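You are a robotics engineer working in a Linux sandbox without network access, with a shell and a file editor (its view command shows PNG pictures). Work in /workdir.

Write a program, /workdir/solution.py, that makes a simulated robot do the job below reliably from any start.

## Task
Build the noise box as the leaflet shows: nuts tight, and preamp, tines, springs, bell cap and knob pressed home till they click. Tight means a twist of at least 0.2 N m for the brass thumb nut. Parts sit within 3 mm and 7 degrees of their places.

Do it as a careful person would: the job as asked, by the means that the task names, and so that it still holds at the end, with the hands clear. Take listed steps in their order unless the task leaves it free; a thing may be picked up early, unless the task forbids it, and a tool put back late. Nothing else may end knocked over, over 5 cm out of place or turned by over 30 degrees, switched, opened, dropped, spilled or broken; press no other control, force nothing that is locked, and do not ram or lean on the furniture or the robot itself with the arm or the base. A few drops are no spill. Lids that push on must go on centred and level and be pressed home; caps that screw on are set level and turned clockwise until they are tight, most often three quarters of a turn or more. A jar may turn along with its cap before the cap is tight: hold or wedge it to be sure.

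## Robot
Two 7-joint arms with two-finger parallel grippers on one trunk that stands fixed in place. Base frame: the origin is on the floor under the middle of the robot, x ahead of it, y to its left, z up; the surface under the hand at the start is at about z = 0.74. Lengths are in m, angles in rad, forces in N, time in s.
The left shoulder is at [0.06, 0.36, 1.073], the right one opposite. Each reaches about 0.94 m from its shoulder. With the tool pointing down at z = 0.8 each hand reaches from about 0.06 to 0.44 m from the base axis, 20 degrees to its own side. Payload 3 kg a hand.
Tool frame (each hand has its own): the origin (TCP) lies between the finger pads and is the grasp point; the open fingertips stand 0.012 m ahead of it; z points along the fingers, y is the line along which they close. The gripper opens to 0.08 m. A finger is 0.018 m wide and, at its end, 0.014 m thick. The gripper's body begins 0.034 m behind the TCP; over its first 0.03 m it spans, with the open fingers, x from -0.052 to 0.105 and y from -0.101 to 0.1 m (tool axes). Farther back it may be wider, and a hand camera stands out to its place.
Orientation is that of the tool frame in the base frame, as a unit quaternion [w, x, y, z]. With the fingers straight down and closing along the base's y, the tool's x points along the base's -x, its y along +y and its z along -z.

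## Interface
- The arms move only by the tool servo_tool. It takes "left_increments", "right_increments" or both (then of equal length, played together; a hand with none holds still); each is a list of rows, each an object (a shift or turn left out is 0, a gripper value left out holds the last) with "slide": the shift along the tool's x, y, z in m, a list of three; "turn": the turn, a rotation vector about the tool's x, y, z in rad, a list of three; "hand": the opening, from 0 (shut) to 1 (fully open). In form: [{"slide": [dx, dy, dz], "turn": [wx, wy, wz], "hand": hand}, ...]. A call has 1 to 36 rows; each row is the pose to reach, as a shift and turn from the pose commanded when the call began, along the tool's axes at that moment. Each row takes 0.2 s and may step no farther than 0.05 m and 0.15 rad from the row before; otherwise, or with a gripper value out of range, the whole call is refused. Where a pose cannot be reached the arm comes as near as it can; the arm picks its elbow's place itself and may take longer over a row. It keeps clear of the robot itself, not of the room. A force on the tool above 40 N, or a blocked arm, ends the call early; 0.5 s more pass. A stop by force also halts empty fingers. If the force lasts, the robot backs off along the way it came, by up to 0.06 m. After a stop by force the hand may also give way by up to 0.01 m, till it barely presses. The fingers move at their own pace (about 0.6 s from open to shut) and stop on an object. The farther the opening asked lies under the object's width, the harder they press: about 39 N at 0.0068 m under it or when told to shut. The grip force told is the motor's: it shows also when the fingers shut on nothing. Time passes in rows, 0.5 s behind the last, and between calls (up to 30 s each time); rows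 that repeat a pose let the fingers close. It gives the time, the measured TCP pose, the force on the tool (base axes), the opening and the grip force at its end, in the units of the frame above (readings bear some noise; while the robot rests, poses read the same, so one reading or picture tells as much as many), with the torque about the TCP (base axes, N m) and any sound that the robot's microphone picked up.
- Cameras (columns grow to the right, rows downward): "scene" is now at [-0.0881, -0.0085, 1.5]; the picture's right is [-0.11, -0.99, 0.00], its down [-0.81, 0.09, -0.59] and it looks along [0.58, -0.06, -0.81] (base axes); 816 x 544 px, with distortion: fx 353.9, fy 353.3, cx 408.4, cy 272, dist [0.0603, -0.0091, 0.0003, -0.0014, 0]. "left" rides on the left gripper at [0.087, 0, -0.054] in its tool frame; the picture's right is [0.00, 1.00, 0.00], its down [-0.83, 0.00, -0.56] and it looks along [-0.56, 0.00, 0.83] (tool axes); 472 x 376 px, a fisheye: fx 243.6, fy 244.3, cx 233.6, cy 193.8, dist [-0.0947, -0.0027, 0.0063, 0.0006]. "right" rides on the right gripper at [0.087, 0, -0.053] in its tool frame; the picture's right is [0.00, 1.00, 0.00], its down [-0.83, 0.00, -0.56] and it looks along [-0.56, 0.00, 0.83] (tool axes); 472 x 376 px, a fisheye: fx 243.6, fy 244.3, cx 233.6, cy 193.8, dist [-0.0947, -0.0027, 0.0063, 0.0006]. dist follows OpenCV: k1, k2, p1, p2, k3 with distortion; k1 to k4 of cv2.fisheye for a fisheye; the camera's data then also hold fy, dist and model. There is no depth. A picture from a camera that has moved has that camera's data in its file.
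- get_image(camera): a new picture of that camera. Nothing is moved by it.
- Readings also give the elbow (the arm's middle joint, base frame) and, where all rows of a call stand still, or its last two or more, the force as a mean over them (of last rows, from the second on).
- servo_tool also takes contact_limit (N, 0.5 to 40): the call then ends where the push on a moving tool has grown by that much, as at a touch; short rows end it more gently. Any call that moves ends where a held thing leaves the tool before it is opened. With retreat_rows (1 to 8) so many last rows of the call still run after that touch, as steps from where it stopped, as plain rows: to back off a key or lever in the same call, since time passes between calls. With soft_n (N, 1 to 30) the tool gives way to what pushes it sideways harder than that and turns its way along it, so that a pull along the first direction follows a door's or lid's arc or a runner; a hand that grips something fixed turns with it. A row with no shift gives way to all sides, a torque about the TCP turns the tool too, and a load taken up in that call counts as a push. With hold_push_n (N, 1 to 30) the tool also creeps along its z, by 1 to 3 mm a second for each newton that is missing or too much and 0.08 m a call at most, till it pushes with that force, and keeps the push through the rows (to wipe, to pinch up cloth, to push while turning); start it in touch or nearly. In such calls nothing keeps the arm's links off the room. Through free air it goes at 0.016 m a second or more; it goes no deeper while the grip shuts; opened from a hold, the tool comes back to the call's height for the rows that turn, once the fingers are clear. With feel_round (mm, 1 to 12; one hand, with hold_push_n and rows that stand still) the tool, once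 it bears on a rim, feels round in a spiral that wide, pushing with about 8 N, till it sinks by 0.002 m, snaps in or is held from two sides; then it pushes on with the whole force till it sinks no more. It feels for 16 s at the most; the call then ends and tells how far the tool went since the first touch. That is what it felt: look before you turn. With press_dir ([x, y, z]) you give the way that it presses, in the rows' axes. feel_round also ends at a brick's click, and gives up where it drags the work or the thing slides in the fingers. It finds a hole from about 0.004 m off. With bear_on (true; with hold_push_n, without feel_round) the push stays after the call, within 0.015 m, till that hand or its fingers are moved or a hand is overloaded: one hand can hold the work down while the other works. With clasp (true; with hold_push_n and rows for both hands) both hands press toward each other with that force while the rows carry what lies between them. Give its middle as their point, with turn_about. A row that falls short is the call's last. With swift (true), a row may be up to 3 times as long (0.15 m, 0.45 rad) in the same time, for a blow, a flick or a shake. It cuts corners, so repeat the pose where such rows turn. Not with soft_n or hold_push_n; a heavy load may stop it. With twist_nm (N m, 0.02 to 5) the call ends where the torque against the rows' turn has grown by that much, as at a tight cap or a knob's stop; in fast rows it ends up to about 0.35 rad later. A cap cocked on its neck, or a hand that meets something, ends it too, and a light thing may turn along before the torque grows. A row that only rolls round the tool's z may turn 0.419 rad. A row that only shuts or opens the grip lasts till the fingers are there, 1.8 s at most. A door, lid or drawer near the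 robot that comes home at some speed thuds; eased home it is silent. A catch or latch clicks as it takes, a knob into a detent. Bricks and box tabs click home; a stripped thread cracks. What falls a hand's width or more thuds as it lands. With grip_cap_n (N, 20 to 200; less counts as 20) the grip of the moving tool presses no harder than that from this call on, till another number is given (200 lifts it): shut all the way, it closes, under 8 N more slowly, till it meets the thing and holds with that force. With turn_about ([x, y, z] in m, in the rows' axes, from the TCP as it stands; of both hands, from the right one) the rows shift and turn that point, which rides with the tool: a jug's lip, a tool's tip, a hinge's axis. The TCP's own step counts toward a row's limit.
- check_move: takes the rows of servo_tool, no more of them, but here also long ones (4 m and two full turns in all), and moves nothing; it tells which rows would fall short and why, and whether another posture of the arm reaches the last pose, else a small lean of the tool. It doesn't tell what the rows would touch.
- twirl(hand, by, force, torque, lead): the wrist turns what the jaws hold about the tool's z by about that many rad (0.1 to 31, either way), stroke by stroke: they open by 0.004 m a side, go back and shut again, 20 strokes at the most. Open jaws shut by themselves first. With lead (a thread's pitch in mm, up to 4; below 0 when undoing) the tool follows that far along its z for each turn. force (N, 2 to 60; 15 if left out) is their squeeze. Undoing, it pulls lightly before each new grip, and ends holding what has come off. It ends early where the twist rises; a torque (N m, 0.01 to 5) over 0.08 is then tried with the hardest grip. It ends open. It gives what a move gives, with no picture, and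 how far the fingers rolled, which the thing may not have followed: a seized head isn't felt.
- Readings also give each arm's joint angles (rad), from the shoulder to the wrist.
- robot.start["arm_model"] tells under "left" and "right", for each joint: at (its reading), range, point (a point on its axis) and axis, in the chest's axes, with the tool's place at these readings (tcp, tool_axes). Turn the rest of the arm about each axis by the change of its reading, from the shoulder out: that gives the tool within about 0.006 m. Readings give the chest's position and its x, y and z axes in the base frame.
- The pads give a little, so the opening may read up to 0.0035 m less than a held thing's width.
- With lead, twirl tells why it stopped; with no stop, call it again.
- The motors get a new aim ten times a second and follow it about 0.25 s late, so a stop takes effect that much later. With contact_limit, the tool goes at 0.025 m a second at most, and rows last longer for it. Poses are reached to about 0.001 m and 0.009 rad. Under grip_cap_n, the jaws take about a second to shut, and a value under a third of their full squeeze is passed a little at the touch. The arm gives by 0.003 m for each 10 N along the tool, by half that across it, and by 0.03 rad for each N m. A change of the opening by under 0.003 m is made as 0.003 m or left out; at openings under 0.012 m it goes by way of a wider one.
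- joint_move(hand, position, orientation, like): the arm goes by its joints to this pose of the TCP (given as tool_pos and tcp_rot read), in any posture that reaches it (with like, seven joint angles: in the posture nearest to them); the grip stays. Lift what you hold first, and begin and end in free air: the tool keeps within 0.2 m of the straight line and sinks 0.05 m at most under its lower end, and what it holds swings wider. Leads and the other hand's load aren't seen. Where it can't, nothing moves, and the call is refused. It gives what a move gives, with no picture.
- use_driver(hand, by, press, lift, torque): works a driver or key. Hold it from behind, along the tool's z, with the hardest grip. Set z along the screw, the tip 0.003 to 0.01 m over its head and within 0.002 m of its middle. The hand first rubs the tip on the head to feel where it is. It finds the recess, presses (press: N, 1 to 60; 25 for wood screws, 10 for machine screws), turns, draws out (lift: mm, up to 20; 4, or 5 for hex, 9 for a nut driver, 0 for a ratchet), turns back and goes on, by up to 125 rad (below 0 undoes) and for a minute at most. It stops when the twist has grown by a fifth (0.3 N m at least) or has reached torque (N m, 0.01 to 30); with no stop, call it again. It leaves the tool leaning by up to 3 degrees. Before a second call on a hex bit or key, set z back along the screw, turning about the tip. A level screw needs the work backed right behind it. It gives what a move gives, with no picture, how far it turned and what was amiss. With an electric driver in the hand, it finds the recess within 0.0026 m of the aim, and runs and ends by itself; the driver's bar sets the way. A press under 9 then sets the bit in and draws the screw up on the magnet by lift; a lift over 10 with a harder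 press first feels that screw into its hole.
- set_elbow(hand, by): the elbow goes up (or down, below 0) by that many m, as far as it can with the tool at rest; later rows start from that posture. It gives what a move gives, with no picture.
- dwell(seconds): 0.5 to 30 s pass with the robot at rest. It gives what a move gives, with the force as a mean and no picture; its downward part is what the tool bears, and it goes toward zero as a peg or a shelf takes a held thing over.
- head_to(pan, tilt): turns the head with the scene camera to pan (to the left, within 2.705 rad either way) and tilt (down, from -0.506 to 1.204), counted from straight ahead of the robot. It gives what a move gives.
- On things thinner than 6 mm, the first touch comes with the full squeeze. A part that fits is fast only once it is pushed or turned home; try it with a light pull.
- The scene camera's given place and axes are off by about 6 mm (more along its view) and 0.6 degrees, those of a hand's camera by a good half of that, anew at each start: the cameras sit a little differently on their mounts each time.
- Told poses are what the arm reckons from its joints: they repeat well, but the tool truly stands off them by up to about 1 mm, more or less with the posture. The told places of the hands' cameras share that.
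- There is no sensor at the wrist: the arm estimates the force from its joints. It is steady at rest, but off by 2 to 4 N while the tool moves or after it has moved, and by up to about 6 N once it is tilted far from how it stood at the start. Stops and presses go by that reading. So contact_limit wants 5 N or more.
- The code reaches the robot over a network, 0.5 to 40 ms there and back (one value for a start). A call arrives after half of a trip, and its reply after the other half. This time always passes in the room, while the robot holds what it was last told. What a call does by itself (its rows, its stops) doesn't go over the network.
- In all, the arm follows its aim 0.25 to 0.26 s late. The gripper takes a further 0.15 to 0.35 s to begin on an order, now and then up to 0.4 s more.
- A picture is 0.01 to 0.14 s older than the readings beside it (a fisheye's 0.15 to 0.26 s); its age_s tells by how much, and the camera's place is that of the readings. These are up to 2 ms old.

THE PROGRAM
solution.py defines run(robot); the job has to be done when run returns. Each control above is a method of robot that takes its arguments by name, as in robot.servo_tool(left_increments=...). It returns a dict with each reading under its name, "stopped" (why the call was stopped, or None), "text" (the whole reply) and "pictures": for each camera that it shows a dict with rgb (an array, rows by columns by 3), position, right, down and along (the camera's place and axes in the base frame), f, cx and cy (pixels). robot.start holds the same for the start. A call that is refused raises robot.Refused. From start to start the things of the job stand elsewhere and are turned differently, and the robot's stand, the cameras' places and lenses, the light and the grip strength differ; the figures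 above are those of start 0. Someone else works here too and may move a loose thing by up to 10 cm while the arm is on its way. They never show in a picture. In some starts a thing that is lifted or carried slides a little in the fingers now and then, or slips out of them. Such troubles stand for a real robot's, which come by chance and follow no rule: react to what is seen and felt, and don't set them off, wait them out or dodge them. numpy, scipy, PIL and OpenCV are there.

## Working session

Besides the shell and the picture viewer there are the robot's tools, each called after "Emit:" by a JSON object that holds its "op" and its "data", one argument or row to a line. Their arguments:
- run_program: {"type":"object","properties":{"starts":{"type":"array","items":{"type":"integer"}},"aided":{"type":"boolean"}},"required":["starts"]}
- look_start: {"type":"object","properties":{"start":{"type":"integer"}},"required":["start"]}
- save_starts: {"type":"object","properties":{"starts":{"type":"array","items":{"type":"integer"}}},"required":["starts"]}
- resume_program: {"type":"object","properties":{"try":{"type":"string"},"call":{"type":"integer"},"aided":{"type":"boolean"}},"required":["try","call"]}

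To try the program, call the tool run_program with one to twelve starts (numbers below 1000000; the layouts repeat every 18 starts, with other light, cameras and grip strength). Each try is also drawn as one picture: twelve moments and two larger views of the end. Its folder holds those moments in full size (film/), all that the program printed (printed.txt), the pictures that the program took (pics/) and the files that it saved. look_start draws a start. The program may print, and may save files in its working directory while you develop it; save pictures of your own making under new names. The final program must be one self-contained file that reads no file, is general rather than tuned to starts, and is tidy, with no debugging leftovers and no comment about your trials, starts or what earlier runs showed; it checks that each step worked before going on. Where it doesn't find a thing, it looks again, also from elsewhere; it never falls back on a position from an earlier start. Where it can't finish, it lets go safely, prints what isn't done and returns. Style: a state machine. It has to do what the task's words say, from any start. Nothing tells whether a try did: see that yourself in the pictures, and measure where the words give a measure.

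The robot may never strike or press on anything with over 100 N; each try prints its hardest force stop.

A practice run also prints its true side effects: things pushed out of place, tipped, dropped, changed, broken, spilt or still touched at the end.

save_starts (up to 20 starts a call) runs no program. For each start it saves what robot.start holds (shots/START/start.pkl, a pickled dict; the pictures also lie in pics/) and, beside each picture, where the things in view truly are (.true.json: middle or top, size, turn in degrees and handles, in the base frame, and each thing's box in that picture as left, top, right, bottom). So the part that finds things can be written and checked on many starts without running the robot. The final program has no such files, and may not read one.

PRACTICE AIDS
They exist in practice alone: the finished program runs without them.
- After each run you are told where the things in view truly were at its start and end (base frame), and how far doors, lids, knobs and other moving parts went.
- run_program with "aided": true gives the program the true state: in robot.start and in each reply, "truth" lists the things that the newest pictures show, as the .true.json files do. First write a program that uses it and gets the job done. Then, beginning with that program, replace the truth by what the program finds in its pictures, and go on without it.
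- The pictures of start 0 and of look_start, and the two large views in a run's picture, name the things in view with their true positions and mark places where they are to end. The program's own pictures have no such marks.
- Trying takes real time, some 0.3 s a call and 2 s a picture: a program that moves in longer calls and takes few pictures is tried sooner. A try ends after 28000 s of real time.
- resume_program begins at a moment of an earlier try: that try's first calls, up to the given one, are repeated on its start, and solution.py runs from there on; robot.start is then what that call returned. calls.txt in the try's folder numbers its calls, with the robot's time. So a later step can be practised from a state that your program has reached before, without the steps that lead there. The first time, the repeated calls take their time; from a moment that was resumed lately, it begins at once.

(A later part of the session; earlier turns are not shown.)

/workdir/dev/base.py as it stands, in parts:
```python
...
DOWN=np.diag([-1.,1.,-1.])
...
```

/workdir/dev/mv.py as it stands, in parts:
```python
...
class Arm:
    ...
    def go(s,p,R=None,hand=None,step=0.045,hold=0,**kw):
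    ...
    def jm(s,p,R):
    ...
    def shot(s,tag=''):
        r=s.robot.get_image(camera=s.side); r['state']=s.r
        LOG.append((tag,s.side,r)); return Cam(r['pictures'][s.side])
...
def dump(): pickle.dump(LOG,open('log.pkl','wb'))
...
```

Emit:
{"op": "resume_program", "data": {
  "try": "009_start0",
  "call": 64,
  "aided": true
}}

```text
start 0: the program ran to its end; ended at 274 s after 86 calls; force stops 1, the hardest at 40 N; side effects: none; picture: runs/010_start0/film.png
truly, at the start (base frame, m): teal microphone puck middle [0.29, 0.179, 0.761], turned 25.0 degrees; block battery middle [0.318, 0.125, 0.757], turned -5.0 degrees; soundboard middle [0.526, 0.152, 0.776], turned 161.0 degrees; copper bell middle [0.376, -0.413, 0.758], turned 14.0 degrees; green preamp block middle [0.28, -0.034, 0.758], turned 116.0 degrees; brass thumb nut middle [0.285, -0.204, 0.756], turned -92.0 degrees; brass thumb nut middle [0.622, -0.058, 0.747], turned 118.0 degrees; brass thumb nut middle [0.289, -0.411, 0.756], turned 64.0 degrees; brass thumb nut middle [0.312, -0.364, 0.756], turned -102.0 degrees; coil spring middle [0.633, -0.252, 0.75], turned 131.0 degrees; coil spring middle [0.465, -0.383, 0.778], turned -89.0 degrees; coil spring middle [0.465, -0.441, 0.778], turned -89.0 degrees; red tine middle [0.547, -0.43, 0.809], turned -95.0 degrees; orange tine middle [0.547, -0.31, 0.804], turned -92.0 degrees; yellow tine middle [0.547, -0.51, 0.799], turned -89.0 degrees; green tine middle [0.547, -0.35, 0.794], turned -94.0 degrees
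truly, at the end (base frame, m): block battery middle [0.318, 0.125, 0.757], turned -5.0 degrees; soundboard middle [0.478, -0.132, 0.81], turned -89.0 degrees; copper bell middle [0.376, -0.413, 0.758], turned 14.0 degrees; brass thumb nut middle [0.282, -0.203, 0.756], turned -93.0 degrees; brass thumb nut middle [0.622, -0.058, 0.747], turned 118.0 degrees; brass thumb nut middle [0.289, -0.411, 0.756], turned 64.0 degrees; brass thumb nut middle [0.312, -0.364, 0.756], turned -102.0 degrees; coil spring middle [0.633, -0.252, 0.75], turned 131.0 degrees; coil spring middle [0.465, -0.383, 0.778], turned -89.0 degrees; coil spring middle [0.465, -0.441, 0.778], turned -89.0 degrees; red tine middle [0.547, -0.43, 0.809], turned -95.0 degrees; orange tine middle [0.547, -0.31, 0.804], turned -92.0 degrees; yellow tine middle [0.547, -0.51, 0.799], turned -89.0 degrees; green tine middle [0.547, -0.35, 0.794], turned -94.0 degrees; blue tine middle [0.547, -0.47, 0.789], turned -85.0 degrees; purple tine middle [0.547, -0.39, 0.784], turned -87.0 degrees
8, -0.08] w 0.0054 g 19.1 |  
inch -0.114 t 243.5 p [ 0.4238 -0.0298  0.8158] f [-1.5  2.3  0.3] tq [0.28, -0.33, -0.11] w 0.0054 g 19.7 |  
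inch -0.146 t 244.7 p [ 0.4237 -0.0298  0.8158] f [-1.6  1.4  1.3] tq [0.22, -0.34, -0.09] w 0.0053 g 18.8 |  
inch -0.174 t 245.8 p [ 0.4237 -0.0298  0.8158] f [-1.3  1.   3.3] tq [0.33, -0.29, -0.01] w 0.0054 g 18.4 |  
inch -0.208 t 246.9 p [ 0.4237 -0.0298  0.8158] f [-0.2  0.6  1.4] tq [0.4, -0.22, -0.05] w 0.0053 g 19.6 |  
inch -0.233 t 248.1 p [ 0.4237 -0.0298  0.8158] f [-1.4  2.2  1. ] tq [0.19, -0.35, 0.0] w 0.0053 g 19.3 |  
inch -0.263 t 249.2 p [ 0.4236 -0.0298  0.8158] f [0.5 2.5 0.2] tq [0.18, -0.11, 0.06] w 0.0053 g 19.2 |  
inch -0.301 t 250.3 p [ 0.4238 -0.0298  0.8158] f [-1.5  2.2  1.7] tq [0.35, -0.01, 0.12] w 0.0053 g 19.4 |  
  truth [('soundboar', [0.478, -0.132, 0.81], -89.0, 0)]
shut t 254.3 p [ 0.4237 -0.0298  0.8158] f [ 1.3 -2.5  1.6] tq [0.33, 0.0, 0.16] w 0.0053 g 39.2 |  
inch -0.323 t 255.5 p [ 0.4238 -0.0298  0.8158] f [0.3 2.  2.2] tq [0.17, -0.13, 0.13] w 0.0053 g 38.4 |  
inch -0.358 t 256.6 p [ 0.4239 -0.0298  0.8158] f [ 0.4  2.8 -0.1] tq [0.06, -0.13, 0.13] w 0.0053 g 39.5 |  
inch -0.382 t 257.8 p [ 0.4239 -0.0299  0.8158] f [-0.6  2.6  1. ] tq [0.08, -0.27, 0.11] w 0.0053 g 38.9 |  
inch -0.417 t 258.9 p [ 0.424  -0.0299  0.8158] f [-2.1  1.1 -1.1] tq [0.36, -0.34, 0.11] w 0.0053 g 38.6 |  
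inch -0.441 t 260.0 p [ 0.4241 -0.03    0.8158] f [-3.7  2.5  0.6] tq [0.3, -0.5, 0.12] w 0.0053 g 39.0 |  
inch -0.478 t 261.1 p [ 0.4241 -0.03    0.8158] f [-1.9  2.6  0.1] tq [0.28, -0.26, -0.02] w 0.0053 g 39.3 |  
inch -0.504 t 262.3 p [ 0.4242 -0.03    0.8158] f [0.2 2.5 1.4] tq [0.28, -0.13, 0.05] w 0.0053 g 38.8 |  
inch -0.537 t 263.4 p [ 0.4242 -0.0301  0.8158] f [-0.7  0.9  1. ] tq [0.42, -0.23, 0.03] w 0.0053 g 39.3 |  
inch -0.568 t 264.6 p [ 0.4243 -0.0301  0.8158] f [-1.6  2.   1.5] tq [0.33, -0.3, -0.02] w 0.0053 g 39.2 |  
inch -0.593 t 265.7 p [ 0.4244 -0.0302  0.8158] f [-2.   1.5  0.6] tq [0.32, -0.16, 0.07] w 0.0053 g 39.2 |  
  truth [('soundboar', [0.478, -0.132, 0.81], -89.0, 0)]
  truth [('soundboar', [0.478, -0.132, 0.81], -89.0, 0)]
twirl -1.602 t 274.4 p [ 0.4239 -0.0306  0.8159] f [ 0.2 -0.7  2.1] tq [0.2, -0.16, 0.02] w 0.0124 g 0.1 |  {'fingers rolled': 0.995, 'strokes': 1}
, 1.0, 0.0], [0.0, 0.0, 1.0]]
head pan, tilt: [-0.11, 0.944]
stops so far: 1, the hardest at 40 N
fingers rolled: 0.995
strokes: 1
  truth [('soundboar', [0.478, -0.132, 0.81], -89.0, 0)]
```

```bash
cd /workdir; cat runs/010_start0/printed.txt | cut -c1-260
```

```text
first t 110.3 p [ 0.4245 -0.0306  0.8241] f [ 0.2 -1.5  1.9] tq [0.18, -0.09, -0.04] w 0.0 g 29.8 | row 3 (left hand): the force on the tool passed its limit at 40 N (the readings are from after the stop) 
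back t 114.4 p [ 0.4246 -0.0309  0.8251] f [ 0.8 -1.9  0.7] tq [0.32, -0.02, 0.08] w 0.034 g 0.1 |  {'left hand out of reach, approached as far as the arm can': 'row 7 (row 7: joint 7 at its end (1 is at the shoulder); short by 0.001 m and 0.087 rad)'}
  set t 115.1 p [ 0.4236 -0.0305  0.8239] f [-0.7 -0.3  0. ] tq [0.23, -0.31, 0.09] w 0.034 g 0.1 |  
fwd t 119.5 p [ 0.4241 -0.0305  0.8242] f [ 0.7 -0.7  4.1] tq [0.08, -0.04, 0.05] w 0.0 g 17.8 |  
  total 6.0 [ 2.136  1.4   -1.408  2.157  1.517  1.342 -2.012]
back t 122.6 p [ 0.4239 -0.0302  0.8234] f [-0.1 -1.2 -0.7] tq [0.22, -0.26, 0.06] w 0.034 g 0.1 |  
  set t 123.3 p [ 0.4238 -0.0316  0.8232] f [ 0.  -0.9  0.1] tq [0.15, -0.07, 0.04] w 0.034 g 0.2 |  
fwd t 126.1 p [ 0.4232 -0.0316  0.8244] f [ 1.9 -1.9 -1.1] tq [0.34, 0.04, -0.03] w 0.0 g 0.1 | row 3 (left hand): the held thing left the tool 
  total 6.3 [ 2.142  1.436 -1.424  2.152  1.532  1.377  1.682]
  truth [('soundboar', [0.48, -0.137, 0.81], -89.0, 0)]
back t 127.4 p [ 0.4231 -0.0326  0.8244] f [-0.4 -0.2  2.1] tq [0.13, -0.16, -0.01] w 0.034 g 0.1 |  {'left hand out of reach, approached as far as the arm can': 'row 3 (row 3: joint 7 at its end (1 is at the shoulder); short by 0.001 m and 0.419 rad)'}
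  set t 128.2 p [ 0.4236 -0.0307  0.8237] f [0.1 0.  0.2] tq [0.17, -0.16, 0.03] w 0.034 g 0.1 |  
fwd t 132.5 p [ 0.4237 -0.0308  0.8244] f [-0.3 -0.2  0.1] tq [0.07, -0.14, -0.01] w 0.0 g 18.8 |  
  total 10.3 [ 2.119  1.304 -1.367  2.159  1.454  1.255 -2.002]
back t 135.8 p [ 0.4235 -0.0309  0.8235] f [ 0.8 -0.6 -0.1] tq [0.21, 0.1, 0.07] w 0.034 g 0.0 |  
  set t 136.6 p [ 0.4236 -0.0311  0.8225] f [ 0.4 -0.9  0. ] tq [0.22, 0.05, 0.06] w 0.034 g 0.0 |  
fwd t 141.1 p [ 0.4242 -0.0314  0.8226] f [ 2.2 -4.3 -0.5] tq [0.17, -0.06, 0.09] w 0.0053 g 19.8 |  
  total 14.3 [ 2.114  1.297 -1.36   2.154  1.445  1.244 -2.   ]
  truth [('soundboar', [0.479, -0.136, 0.81], -89.0, 0)]
back t 144.2 p [ 0.4239 -0.0309  0.8229] f [-0.6 -0.2 -1.1] tq [0.13, -0.18, 0.06] w 0.0342 g 0.1 |  
  set t 145.0 p [ 0.424  -0.0313  0.821 ] f [ 0.4 -0.3 -0.4] tq [0.13, -0.12, 0.1] w 0.0342 g 0.2 |  
fwd t 149.3 p [ 0.423  -0.0312  0.8208] f [-5.   0.1 -0.6] tq [0.09, -0.2, -0.01] w 0.0053 g 20.4 |  
  total 18.4 [ 2.117  1.311 -1.363  2.155  1.463  1.262 -2.012]
back t 152.9 p [ 0.4239 -0.0309  0.8217] f [-0.3 -0.6  1.6] tq [0.09, -0.19, -0.05] w 0.0342 g 0.1 |  
  set t 153.6 p [ 0.424  -0.0315  0.8203] f [ 0.3 -1.3  0.9] tq [0.21, -0.1, 0.04] w 0.0342 g 0.0 |  
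fwd t 157.8 p [ 0.423  -0.0313  0.8203] f [-2.6 -1.6  1.2] tq [0.21, -0.15, 0.1] w 0.0053 g 20.8 |  
  total 22.4 [ 2.117  1.309 -1.36   2.155  1.456  1.253 -1.998]
  truth [('soundboar', [0.479, -0.133, 0.81], -89.0, 0)]
back t 161.0 p [ 0.4236 -0.0312  0.8211] f [-1.3 -1.1  1.6] tq [0.28, -0.3, 0.17] w 0.0342 g 0.0 |  
  set t 161.7 p [ 0.4238 -0.031   0.8198] f [-0.8 -1.8  0.2] tq [0.38, -0.24, 0.18] w 0.0342 g 0.1 |  
fwd t 166.2 p [ 0.4232 -0.0316  0.8196] f [-4.2 -0.9  2.5] tq [0.35, -0.2, 0.19] w 0.0053 g 20.3 |  
  total 26.4 [ 2.119  1.321 -1.365  2.155  1.473  1.267 -2.012]
back t 169.4 p [ 0.4237 -0.0312  0.82  ] f [-0.8 -0.2 -0.1] tq [0.1, -0.26, -0.01] w 0.0342 g 0.1 |  
  set t 170.2 p [ 0.4236 -0.0316  0.8201] f [ 0.7 -1.1 -0.5] tq [0.18, -0.08, 0.04] w 0.0342 g 0.1 |  
fwd t 174.5 p [ 0.4231 -0.0316  0.8195] f [-3.4 -2.4  2.7] tq [0.18, -0.14, -0.05] w 0.0053 g 19.9 |  
  total 30.4 [ 2.117  1.309 -1.36   2.155  1.459  1.253 -1.998]
  truth [('soundboar', [0.478, -0.133, 0.81], -89.0, 0)]
back t 178.1 p [ 0.4241 -0.0311  0.8206] f [-0.7 -1.4  1.8] tq [0.23, -0.19, -0.01] w 0.0342 g 0.0 |  
  set t 178.8 p [ 0.4241 -0.031   0.8191] f [-1.9 -1.1  1.5] tq [0.22, -0.38, 0.07] w 0.0342 g 0.0 |  
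fwd t 182.9 p [ 0.4229 -0.0316  0.8182] f [-2.2 -0.2 -0.3] tq [0.23, 0.07, 0.11] w 0.0054 g 20.6 |  
  total 34.4 [ 2.117  1.323 -1.363  2.155  1.473  1.267 -2.011]
back t 186.1 p [ 0.4235 -0.0315  0.819 ] f [ 0.8 -1.6  2.5] tq [0.21, -0.09, 0.07] w 0.0343 g 0.0 |  
  set t 186.8 p [ 0.4236 -0.0314  0.8182] f [ 0.5 -1.1  1.2] tq [0.26, -0.1, 0.07] w 0.0343 g 0.1 |  
fwd t 191.9 p [ 0.4234 -0.0315  0.818 ] f [-0.3 -0.9  1. ] tq [0.09, -0.13, -0.07] w 0.0053 g 20.5 |  
  total 38.4 [ 2.115  1.323 -1.361  2.154  1.471  1.265 -2.002]
  truth [('soundboar', [0.478, -0.132, 0.81], -90.0, 0)]
back t 195.2 p [ 0.424  -0.0307  0.8194] f [-1.1 -2.7  1. ] tq [0.45, -0.33, -0.06] w 0.0343 g 0.1 |  
  set t 196.7 p [ 0.424  -0.0313  0.8168] f [-0.9 -0.9  1.7] tq [0.34, -0.23, 0.03] w 0.0343 g 0.0 |  
fwd t 201.2 p [ 0.4223 -0.0315  0.8167] f [-3.9 -1.7 -0.9] tq [0.07, -0.25, 0.03] w 0.0054 g 19.8 |  
  total 42.4 [ 2.121  1.33  -1.36   2.154  1.471  1.264 -2.   ]
back t 204.8 p [ 0.4236 -0.0309  0.8172] f [ 1.3 -0.8  0.7] tq [0.15, 0.13, 0.15] w 0.0343 g 0.0 |  
  set t 205.5 p [ 0.4235 -0.0308  0.8171] f [ 0.7 -1.1  0.5] tq [0.2, 0.08, 0.15] w 0.0343 g 0.1 |  
fwd t 210.4 p [ 0.4232 -0.0317  0.8168] f [-2.8 -1.3  2.9] tq [0.4, -0.14, -0.01] w 0.0054 g 19.8 |  
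  total 46.4 [ 2.121  1.337 -1.363  2.154  1.48   1.269 -1.997]
  truth [('soundboar', [0.478, -0.132, 0.81], -89.0, 0)]
back t 213.5 p [ 0.4241 -0.0314  0.8184] f [-0.8 -3.   1.2] tq [0.39, -0.21, 0.01] w 0.0343 g 0.0 |  
  set t 215.0 p [ 0.4231 -0.0309  0.8151] f [-0.7 -1.6  1.2] tq [0.14, -0.26, 0.11] w 0.0343 g 0.1 |  
fwd t 219.5 p [ 0.4226 -0.0316  0.8148] f [-1.3 -2.   0.2] tq [0.13, -0.17, 0.03] w 0.0054 g 20.2 |  
  total 50.4 [ 2.122  1.344 -1.363  2.152  1.484  1.272 -1.998]
back t 222.7 p [ 0.4233 -0.0312  0.8156] f [ 0.6 -1.2  2. ] tq [0.21, -0.02, 0.07] w 0.0343 g 0.1 |  
  set t 223.4 p [ 0.424  -0.0312  0.8163] f [ 1.4 -2.3  1.7] tq [0.24, 0.02, 0.07] w 0.0343 g 0.1 |  
fwd t 227.5 p [ 0.4234 -0.0315  0.8155] f [-4.3  0.7  1.3] tq [0.15, -0.16, 0.05] w 0.0054 g 19.9 |  
  total 54.4 [ 2.121  1.347 -1.365  2.152  1.489  1.279 -2.004]
  truth [('soundboar', [0.478, -0.131, 0.81], -89.0, 0)]
still t 228.9 p [ 0.4234 -0.0315  0.8155] f [-3.4  0.5  1.4] tq [0.16, -0.14, 0.06] w 0.0054 g 20.4 |  
open t 231.6 p [ 0.4234 -0.0315  0.8155] f [ 0.1 -0.9  1. ] tq [0.14, -0.13, 0.01] w 0.0343 g 0.0 |  
  truth [('soundboar', [0.478, -0.131, 0.81], -89.0, 0)]
shut t 239.0 p [ 0.4241 -0.0298  0.8158] f [-0.8  1.9  1.2] tq [0.16, -0.2, -0.01] w 0.0054 g 19.9 |  
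inch -0.026 t 240.1 p [ 0.424  -0.0298  0.8158] f [-1.   1.3  1.1] tq [0.26, -0.35, 0.02] w 0.0054 g 19.9 |  
inch -0.054 t 241.3 p [ 0.4239 -0.0298  0.8158] f [-2.   2.6  1.5] tq [0.21, -0.5, -0.04] w 0.0054 g 19.3 |  
inch -0.084 t 242.4 p [ 0.4238 -0.0298  0.8158] f [-2.7  1.4  2.4] tq [0.28, -0.48, -0.08] w 0.0054 g 19.1 |  
inch -0.114 t 243.5 p [ 0.4238 -0.0298  0.8158] f [-1.5  2.3  0.3] tq [0.28, -0.33, -0.11] w 0.0054 g 19.7 |  
inch -0.146 t 244.7 p [ 0.4237 -0.0298  0.8158] f [-1.6  1.4  1.3] tq [0.22, -0.34, -0.09] w 0.0053 g 18.8 |  
inch -0.174 t 245.8 p [ 0.4237 -0.0298  0.8158] f [-1.3  1.   3.3] tq [0.33, -0.29, -0.01] w 0.0054 g 18.4 |  
inch -0.208 t 246.9 p [ 0.4237 -0.0298  0.8158] f [-0.2  0.6  1.4] tq [0.4, -0.22, -0.05] w 0.0053 g 19.6 |  
inch -0.233 t 248.1 p [ 0.4237 -0.0298  0.8158] f [-1.4  2.2  1. ] tq [0.19, -0.35, 0.0] w 0.0053 g 19.3 |  
inch -0.263 t 249.2 p [ 0.4236 -0.0298  0.8158] f [0.5 2.5 0.2] tq [0.18, -0.11, 0.06] w 0.0053 g 19.2 |  
inch -0.301 t 250.3 p [ 0.4238 -0.0298  0.8158] f [-1.5  2.2  1.7] tq [0.35, -0.01, 0.12] w 0.0053 g 19.4 |  
  truth [('soundboar', [0.478, -0.132, 0.81], -89.0, 0)]
shut t 254.3 p [ 0.4237 -0.0298  0.8158] f [ 1.3 -2.5  1.6] tq [0.33, 0.0, 0.16] w 0.0053 g 39.2 |  
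inch -0.323 t 255.5 p [ 0.4238 -0.0298  0.8158] f [0.3 2.  2.2] tq [0.17, -0.13, 0.13] w 0.0053 g 38.4 |  
inch -0.358 t 256.6 p [ 0.4239 -0.0298  0.8158] f [ 0.4  2.8 -0.1] tq [0.06, -0.13, 0.13] w 0.0053 g 39.5 |  
inch -0.382 t 257.8 p [ 0.4239 -0.0299  0.8158] f [-0.6  2.6  1. ] tq [0.08, -0.27, 0.11] w 0.0053 g 38.9 |  
inch -0.417 t 258.9 p [ 0.424  -0.0299  0.8158] f [-2.1  1.1 -1.1] tq [0.36, -0.34, 0.11] w 0.0053 g 38.6 |  
inch -0.441 t 260.0 p [ 0.4241 -0.03    0.8158] f [-3.7  2.5  0.6] tq [0.3, -0.5, 0.12] w 0.0053 g 39.0 |  
inch -0.478 t 261.1 p [ 0.4241 -0.03    0.8158] f [-1.9  2.6  0.1] tq [0.28, -0.26, -0.02] w 0.0053 g 39.3 |  
inch -0.504 t 262.3 p [ 0.4242 -0.03    0.8158] f [0.2 2.5 1.4] tq [0.28, -0.13, 0.05] w 0.0053 g 38.8 |  
inch -0.537 t 263.4 p [ 0.4242 -0.0301  0.8158] f [-0.7  0.9  1. ] tq [0.42, -0.23, 0.03] w 0.0053 g 39.3 |  
inch -0.568 t 264.6 p [ 0.4243 -0.0301  0.8158] f [-1.6  2.   1.5] tq [0.33, -0.3, -0.02] w 0.0053 g 39.2 |  
inch -0.593 t 265.7 p [ 0.4244 -0.0302  0.8158] f [-2.   1.5  0.6] tq [0.32, -0.16, 0.07] w 0.0053 g 39.2 |  
  truth [('soundboar', [0.478, -0.132, 0.81], -89.0, 0)]
  truth [('soundboar', [0.478, -0.132, 0.81], -89.0, 0)]
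twirl -1.602 t 274.4 p [ 0.4239 -0.0306  0.8159] f [ 0.2 -0.7  2.1] tq [0.2, -0.16, 0.02] w 0.0124 g 0.1 |  {'fingers rolled': 0.995, 'strokes': 1}
, 1.0, 0.0], [0.0, 0.0, 1.0]]
head pan, tilt: [-0.11, 0.944]
stops so far: 1, the hardest at 40 N
fingers rolled: 0.995
strokes: 1
  truth [('soundboar', [0.478, -0.132, 0.81], -89.0, 0)]
```

View /workdir/runs/010_start0/film.png

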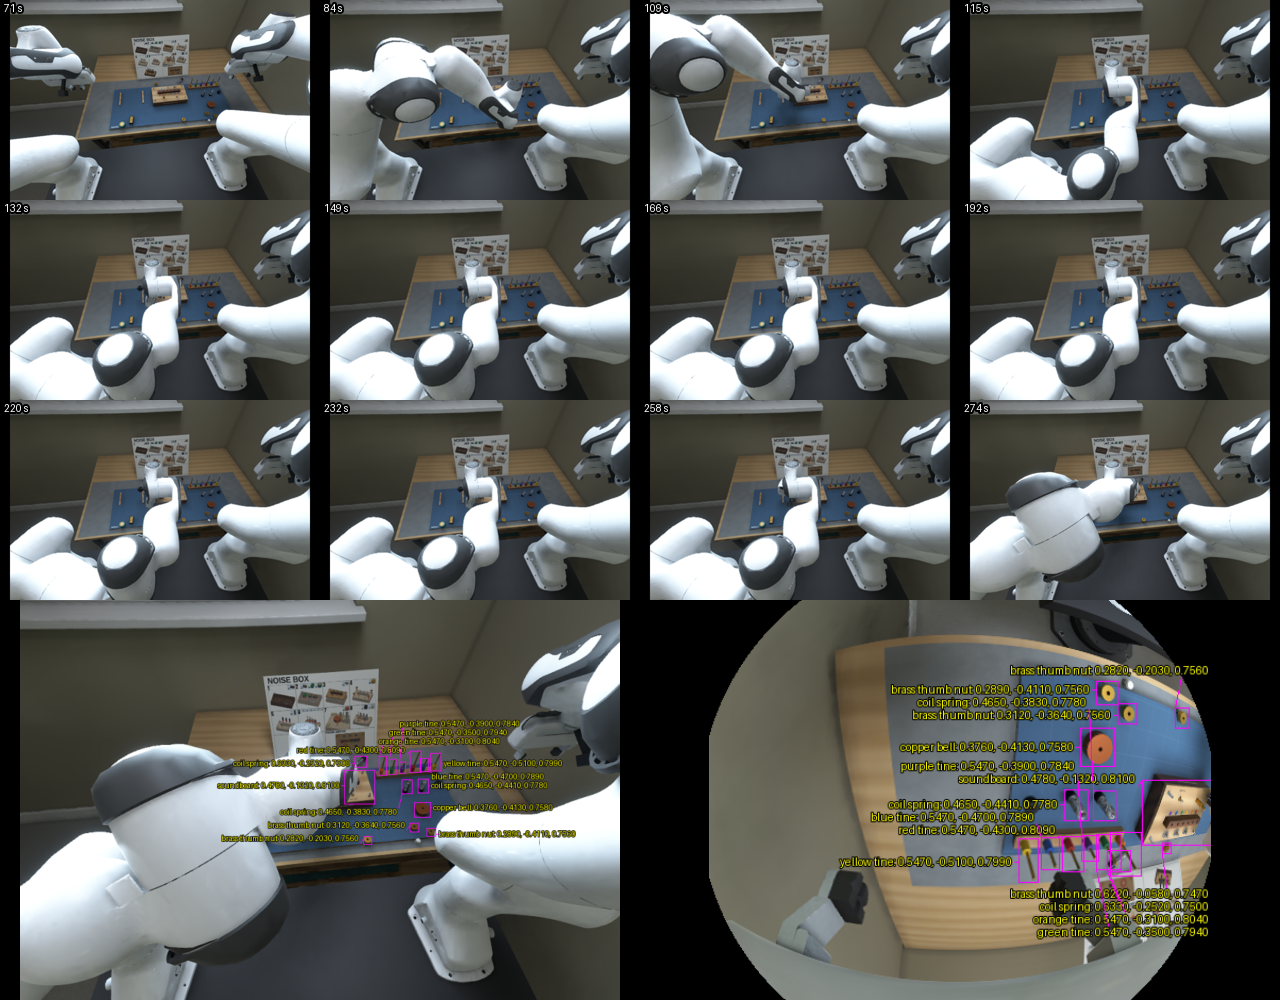

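```bash
cd /workdir; sed -n 40,72p runs/010_start0/calls.txt; echo; sed -n 40,72p runs/009_start0/calls.txt; ls runs/010_start0 runs/010_start0/pics | head -60
```

```text
40 62.6 s servo_tool
41 63.8 s servo_tool
42 64.7 s servo_tool
43 64.7 s get_image
44 65.9 s servo_tool
45 71.3 s joint_move
46 72.0 s servo_tool
47 72.8 s servo_tool
48 74.0 s joint_move
49 74.8 s servo_tool
50 77.6 s joint_move
51 79.2 s servo_tool
52 80.3 s servo_tool
53 81.0 s servo_tool
54 82.2 s servo_tool
55 83.6 s servo_tool
56 85.1 s servo_tool
57 85.1 s get_image
58 87.5 s joint_move
59 89.0 s servo_tool
60 89.8 s servo_tool
61 89.8 s get_image
62 92.2 s servo_tool
63 109.1 s servo_tool
64 109.2 s get_image
65 110.3 s servo_tool
66 114.4 s servo_tool
67 115.1 s servo_tool
68 119.5 s servo_tool
69 122.6 s servo_tool
70 123.3 s servo_tool
71 126.1 s servo_tool
72 126.1 s get_image

40 62.6 s servo_tool
41 63.8 s servo_tool
42 64.7 s servo_tool
43 64.7 s get_image
44 65.9 s servo_tool
45 71.3 s joint_move
46 72.0 s servo_tool
47 72.8 s servo_tool
48 74.0 s joint_move
49 74.8 s servo_tool
50 77.6 s joint_move
51 79.2 s servo_tool
52 80.3 s servo_tool
53 81.0 s servo_tool
54 82.2 s servo_tool
55 83.3 s servo_tool
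56 84.8 s servo_tool
57 84.8 s get_image
58 87.2 s joint_move
59 88.8 s servo_tool
60 89.5 s servo_tool
61 89.5 s get_image
62 91.5 s servo_tool
63 94.6 s servo_tool
64 94.7 s get_image
65 136.3 s twirl
66 136.3 s get_image
67 187.4 s twirl
68 187.5 s get_image
runs/010_start0:
calls.txt
film
film.png
log.pkl
pics
printed.txt
solution.py

runs/010_start0/pics:
081_left.json
081_left.png
091_left.json
091_left.png
100_left.json
100_left.png
109_left.json
109_left.png
117_left.json
117_left.png
126_left.json
126_left.png
134_left.json
134_left.png
142_left.json
142_left.png
147_left.json
147_left.png
162_left.json
162_left.png
177_left.json
177_left.png
179_left.json
179_left.png
182_left.json
182_left.png
```

```bash
cd /workdir; cat > dev/x8.py <<'EOF'
import time
def run(robot):
  try:
    t0=time.time(); print('t0',t0)
    L=Arm(robot,'left'); Rr=Arm(robot,'right')
    L.jm([0.45,0.25,1.03],DOWN); L.shot('a'); print('jm+shot',time.time()-t0,L.r['clock']); 
    for k in range(4): L.shot('a')
    print('4 shots',time.time()-t0)
    r=robot.dwell(seconds=20); print('dwell',time.time()-t0,r['clock'])
    for p in ([0.45,0.05,1.03],[0.6,0.05,1.03],[0.6,-0.15,1.03],[0.45,-0.15,1.03]):
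        L.go(p); L.shot('b')
    print('4 go+shot',time.time()-t0,L.r['clock'])
    for k in range(10): robot.check_move(left_increments=[{'slide':[0.1,0,0.1]}])
    print('10 checks',time.time()-t0); print(robot.check_move(left_increments=[{'slide':[0.1,0,0.1]},{'slide':[0.1,-0.9,0.1]}]))
    print('t1',time.time())
  finally: dump()
EOF
cat dev/base.py dev/start0.py dev/kin.py dev/mv.py dev/x8.py > solution.py
```

```text
(no output)
```

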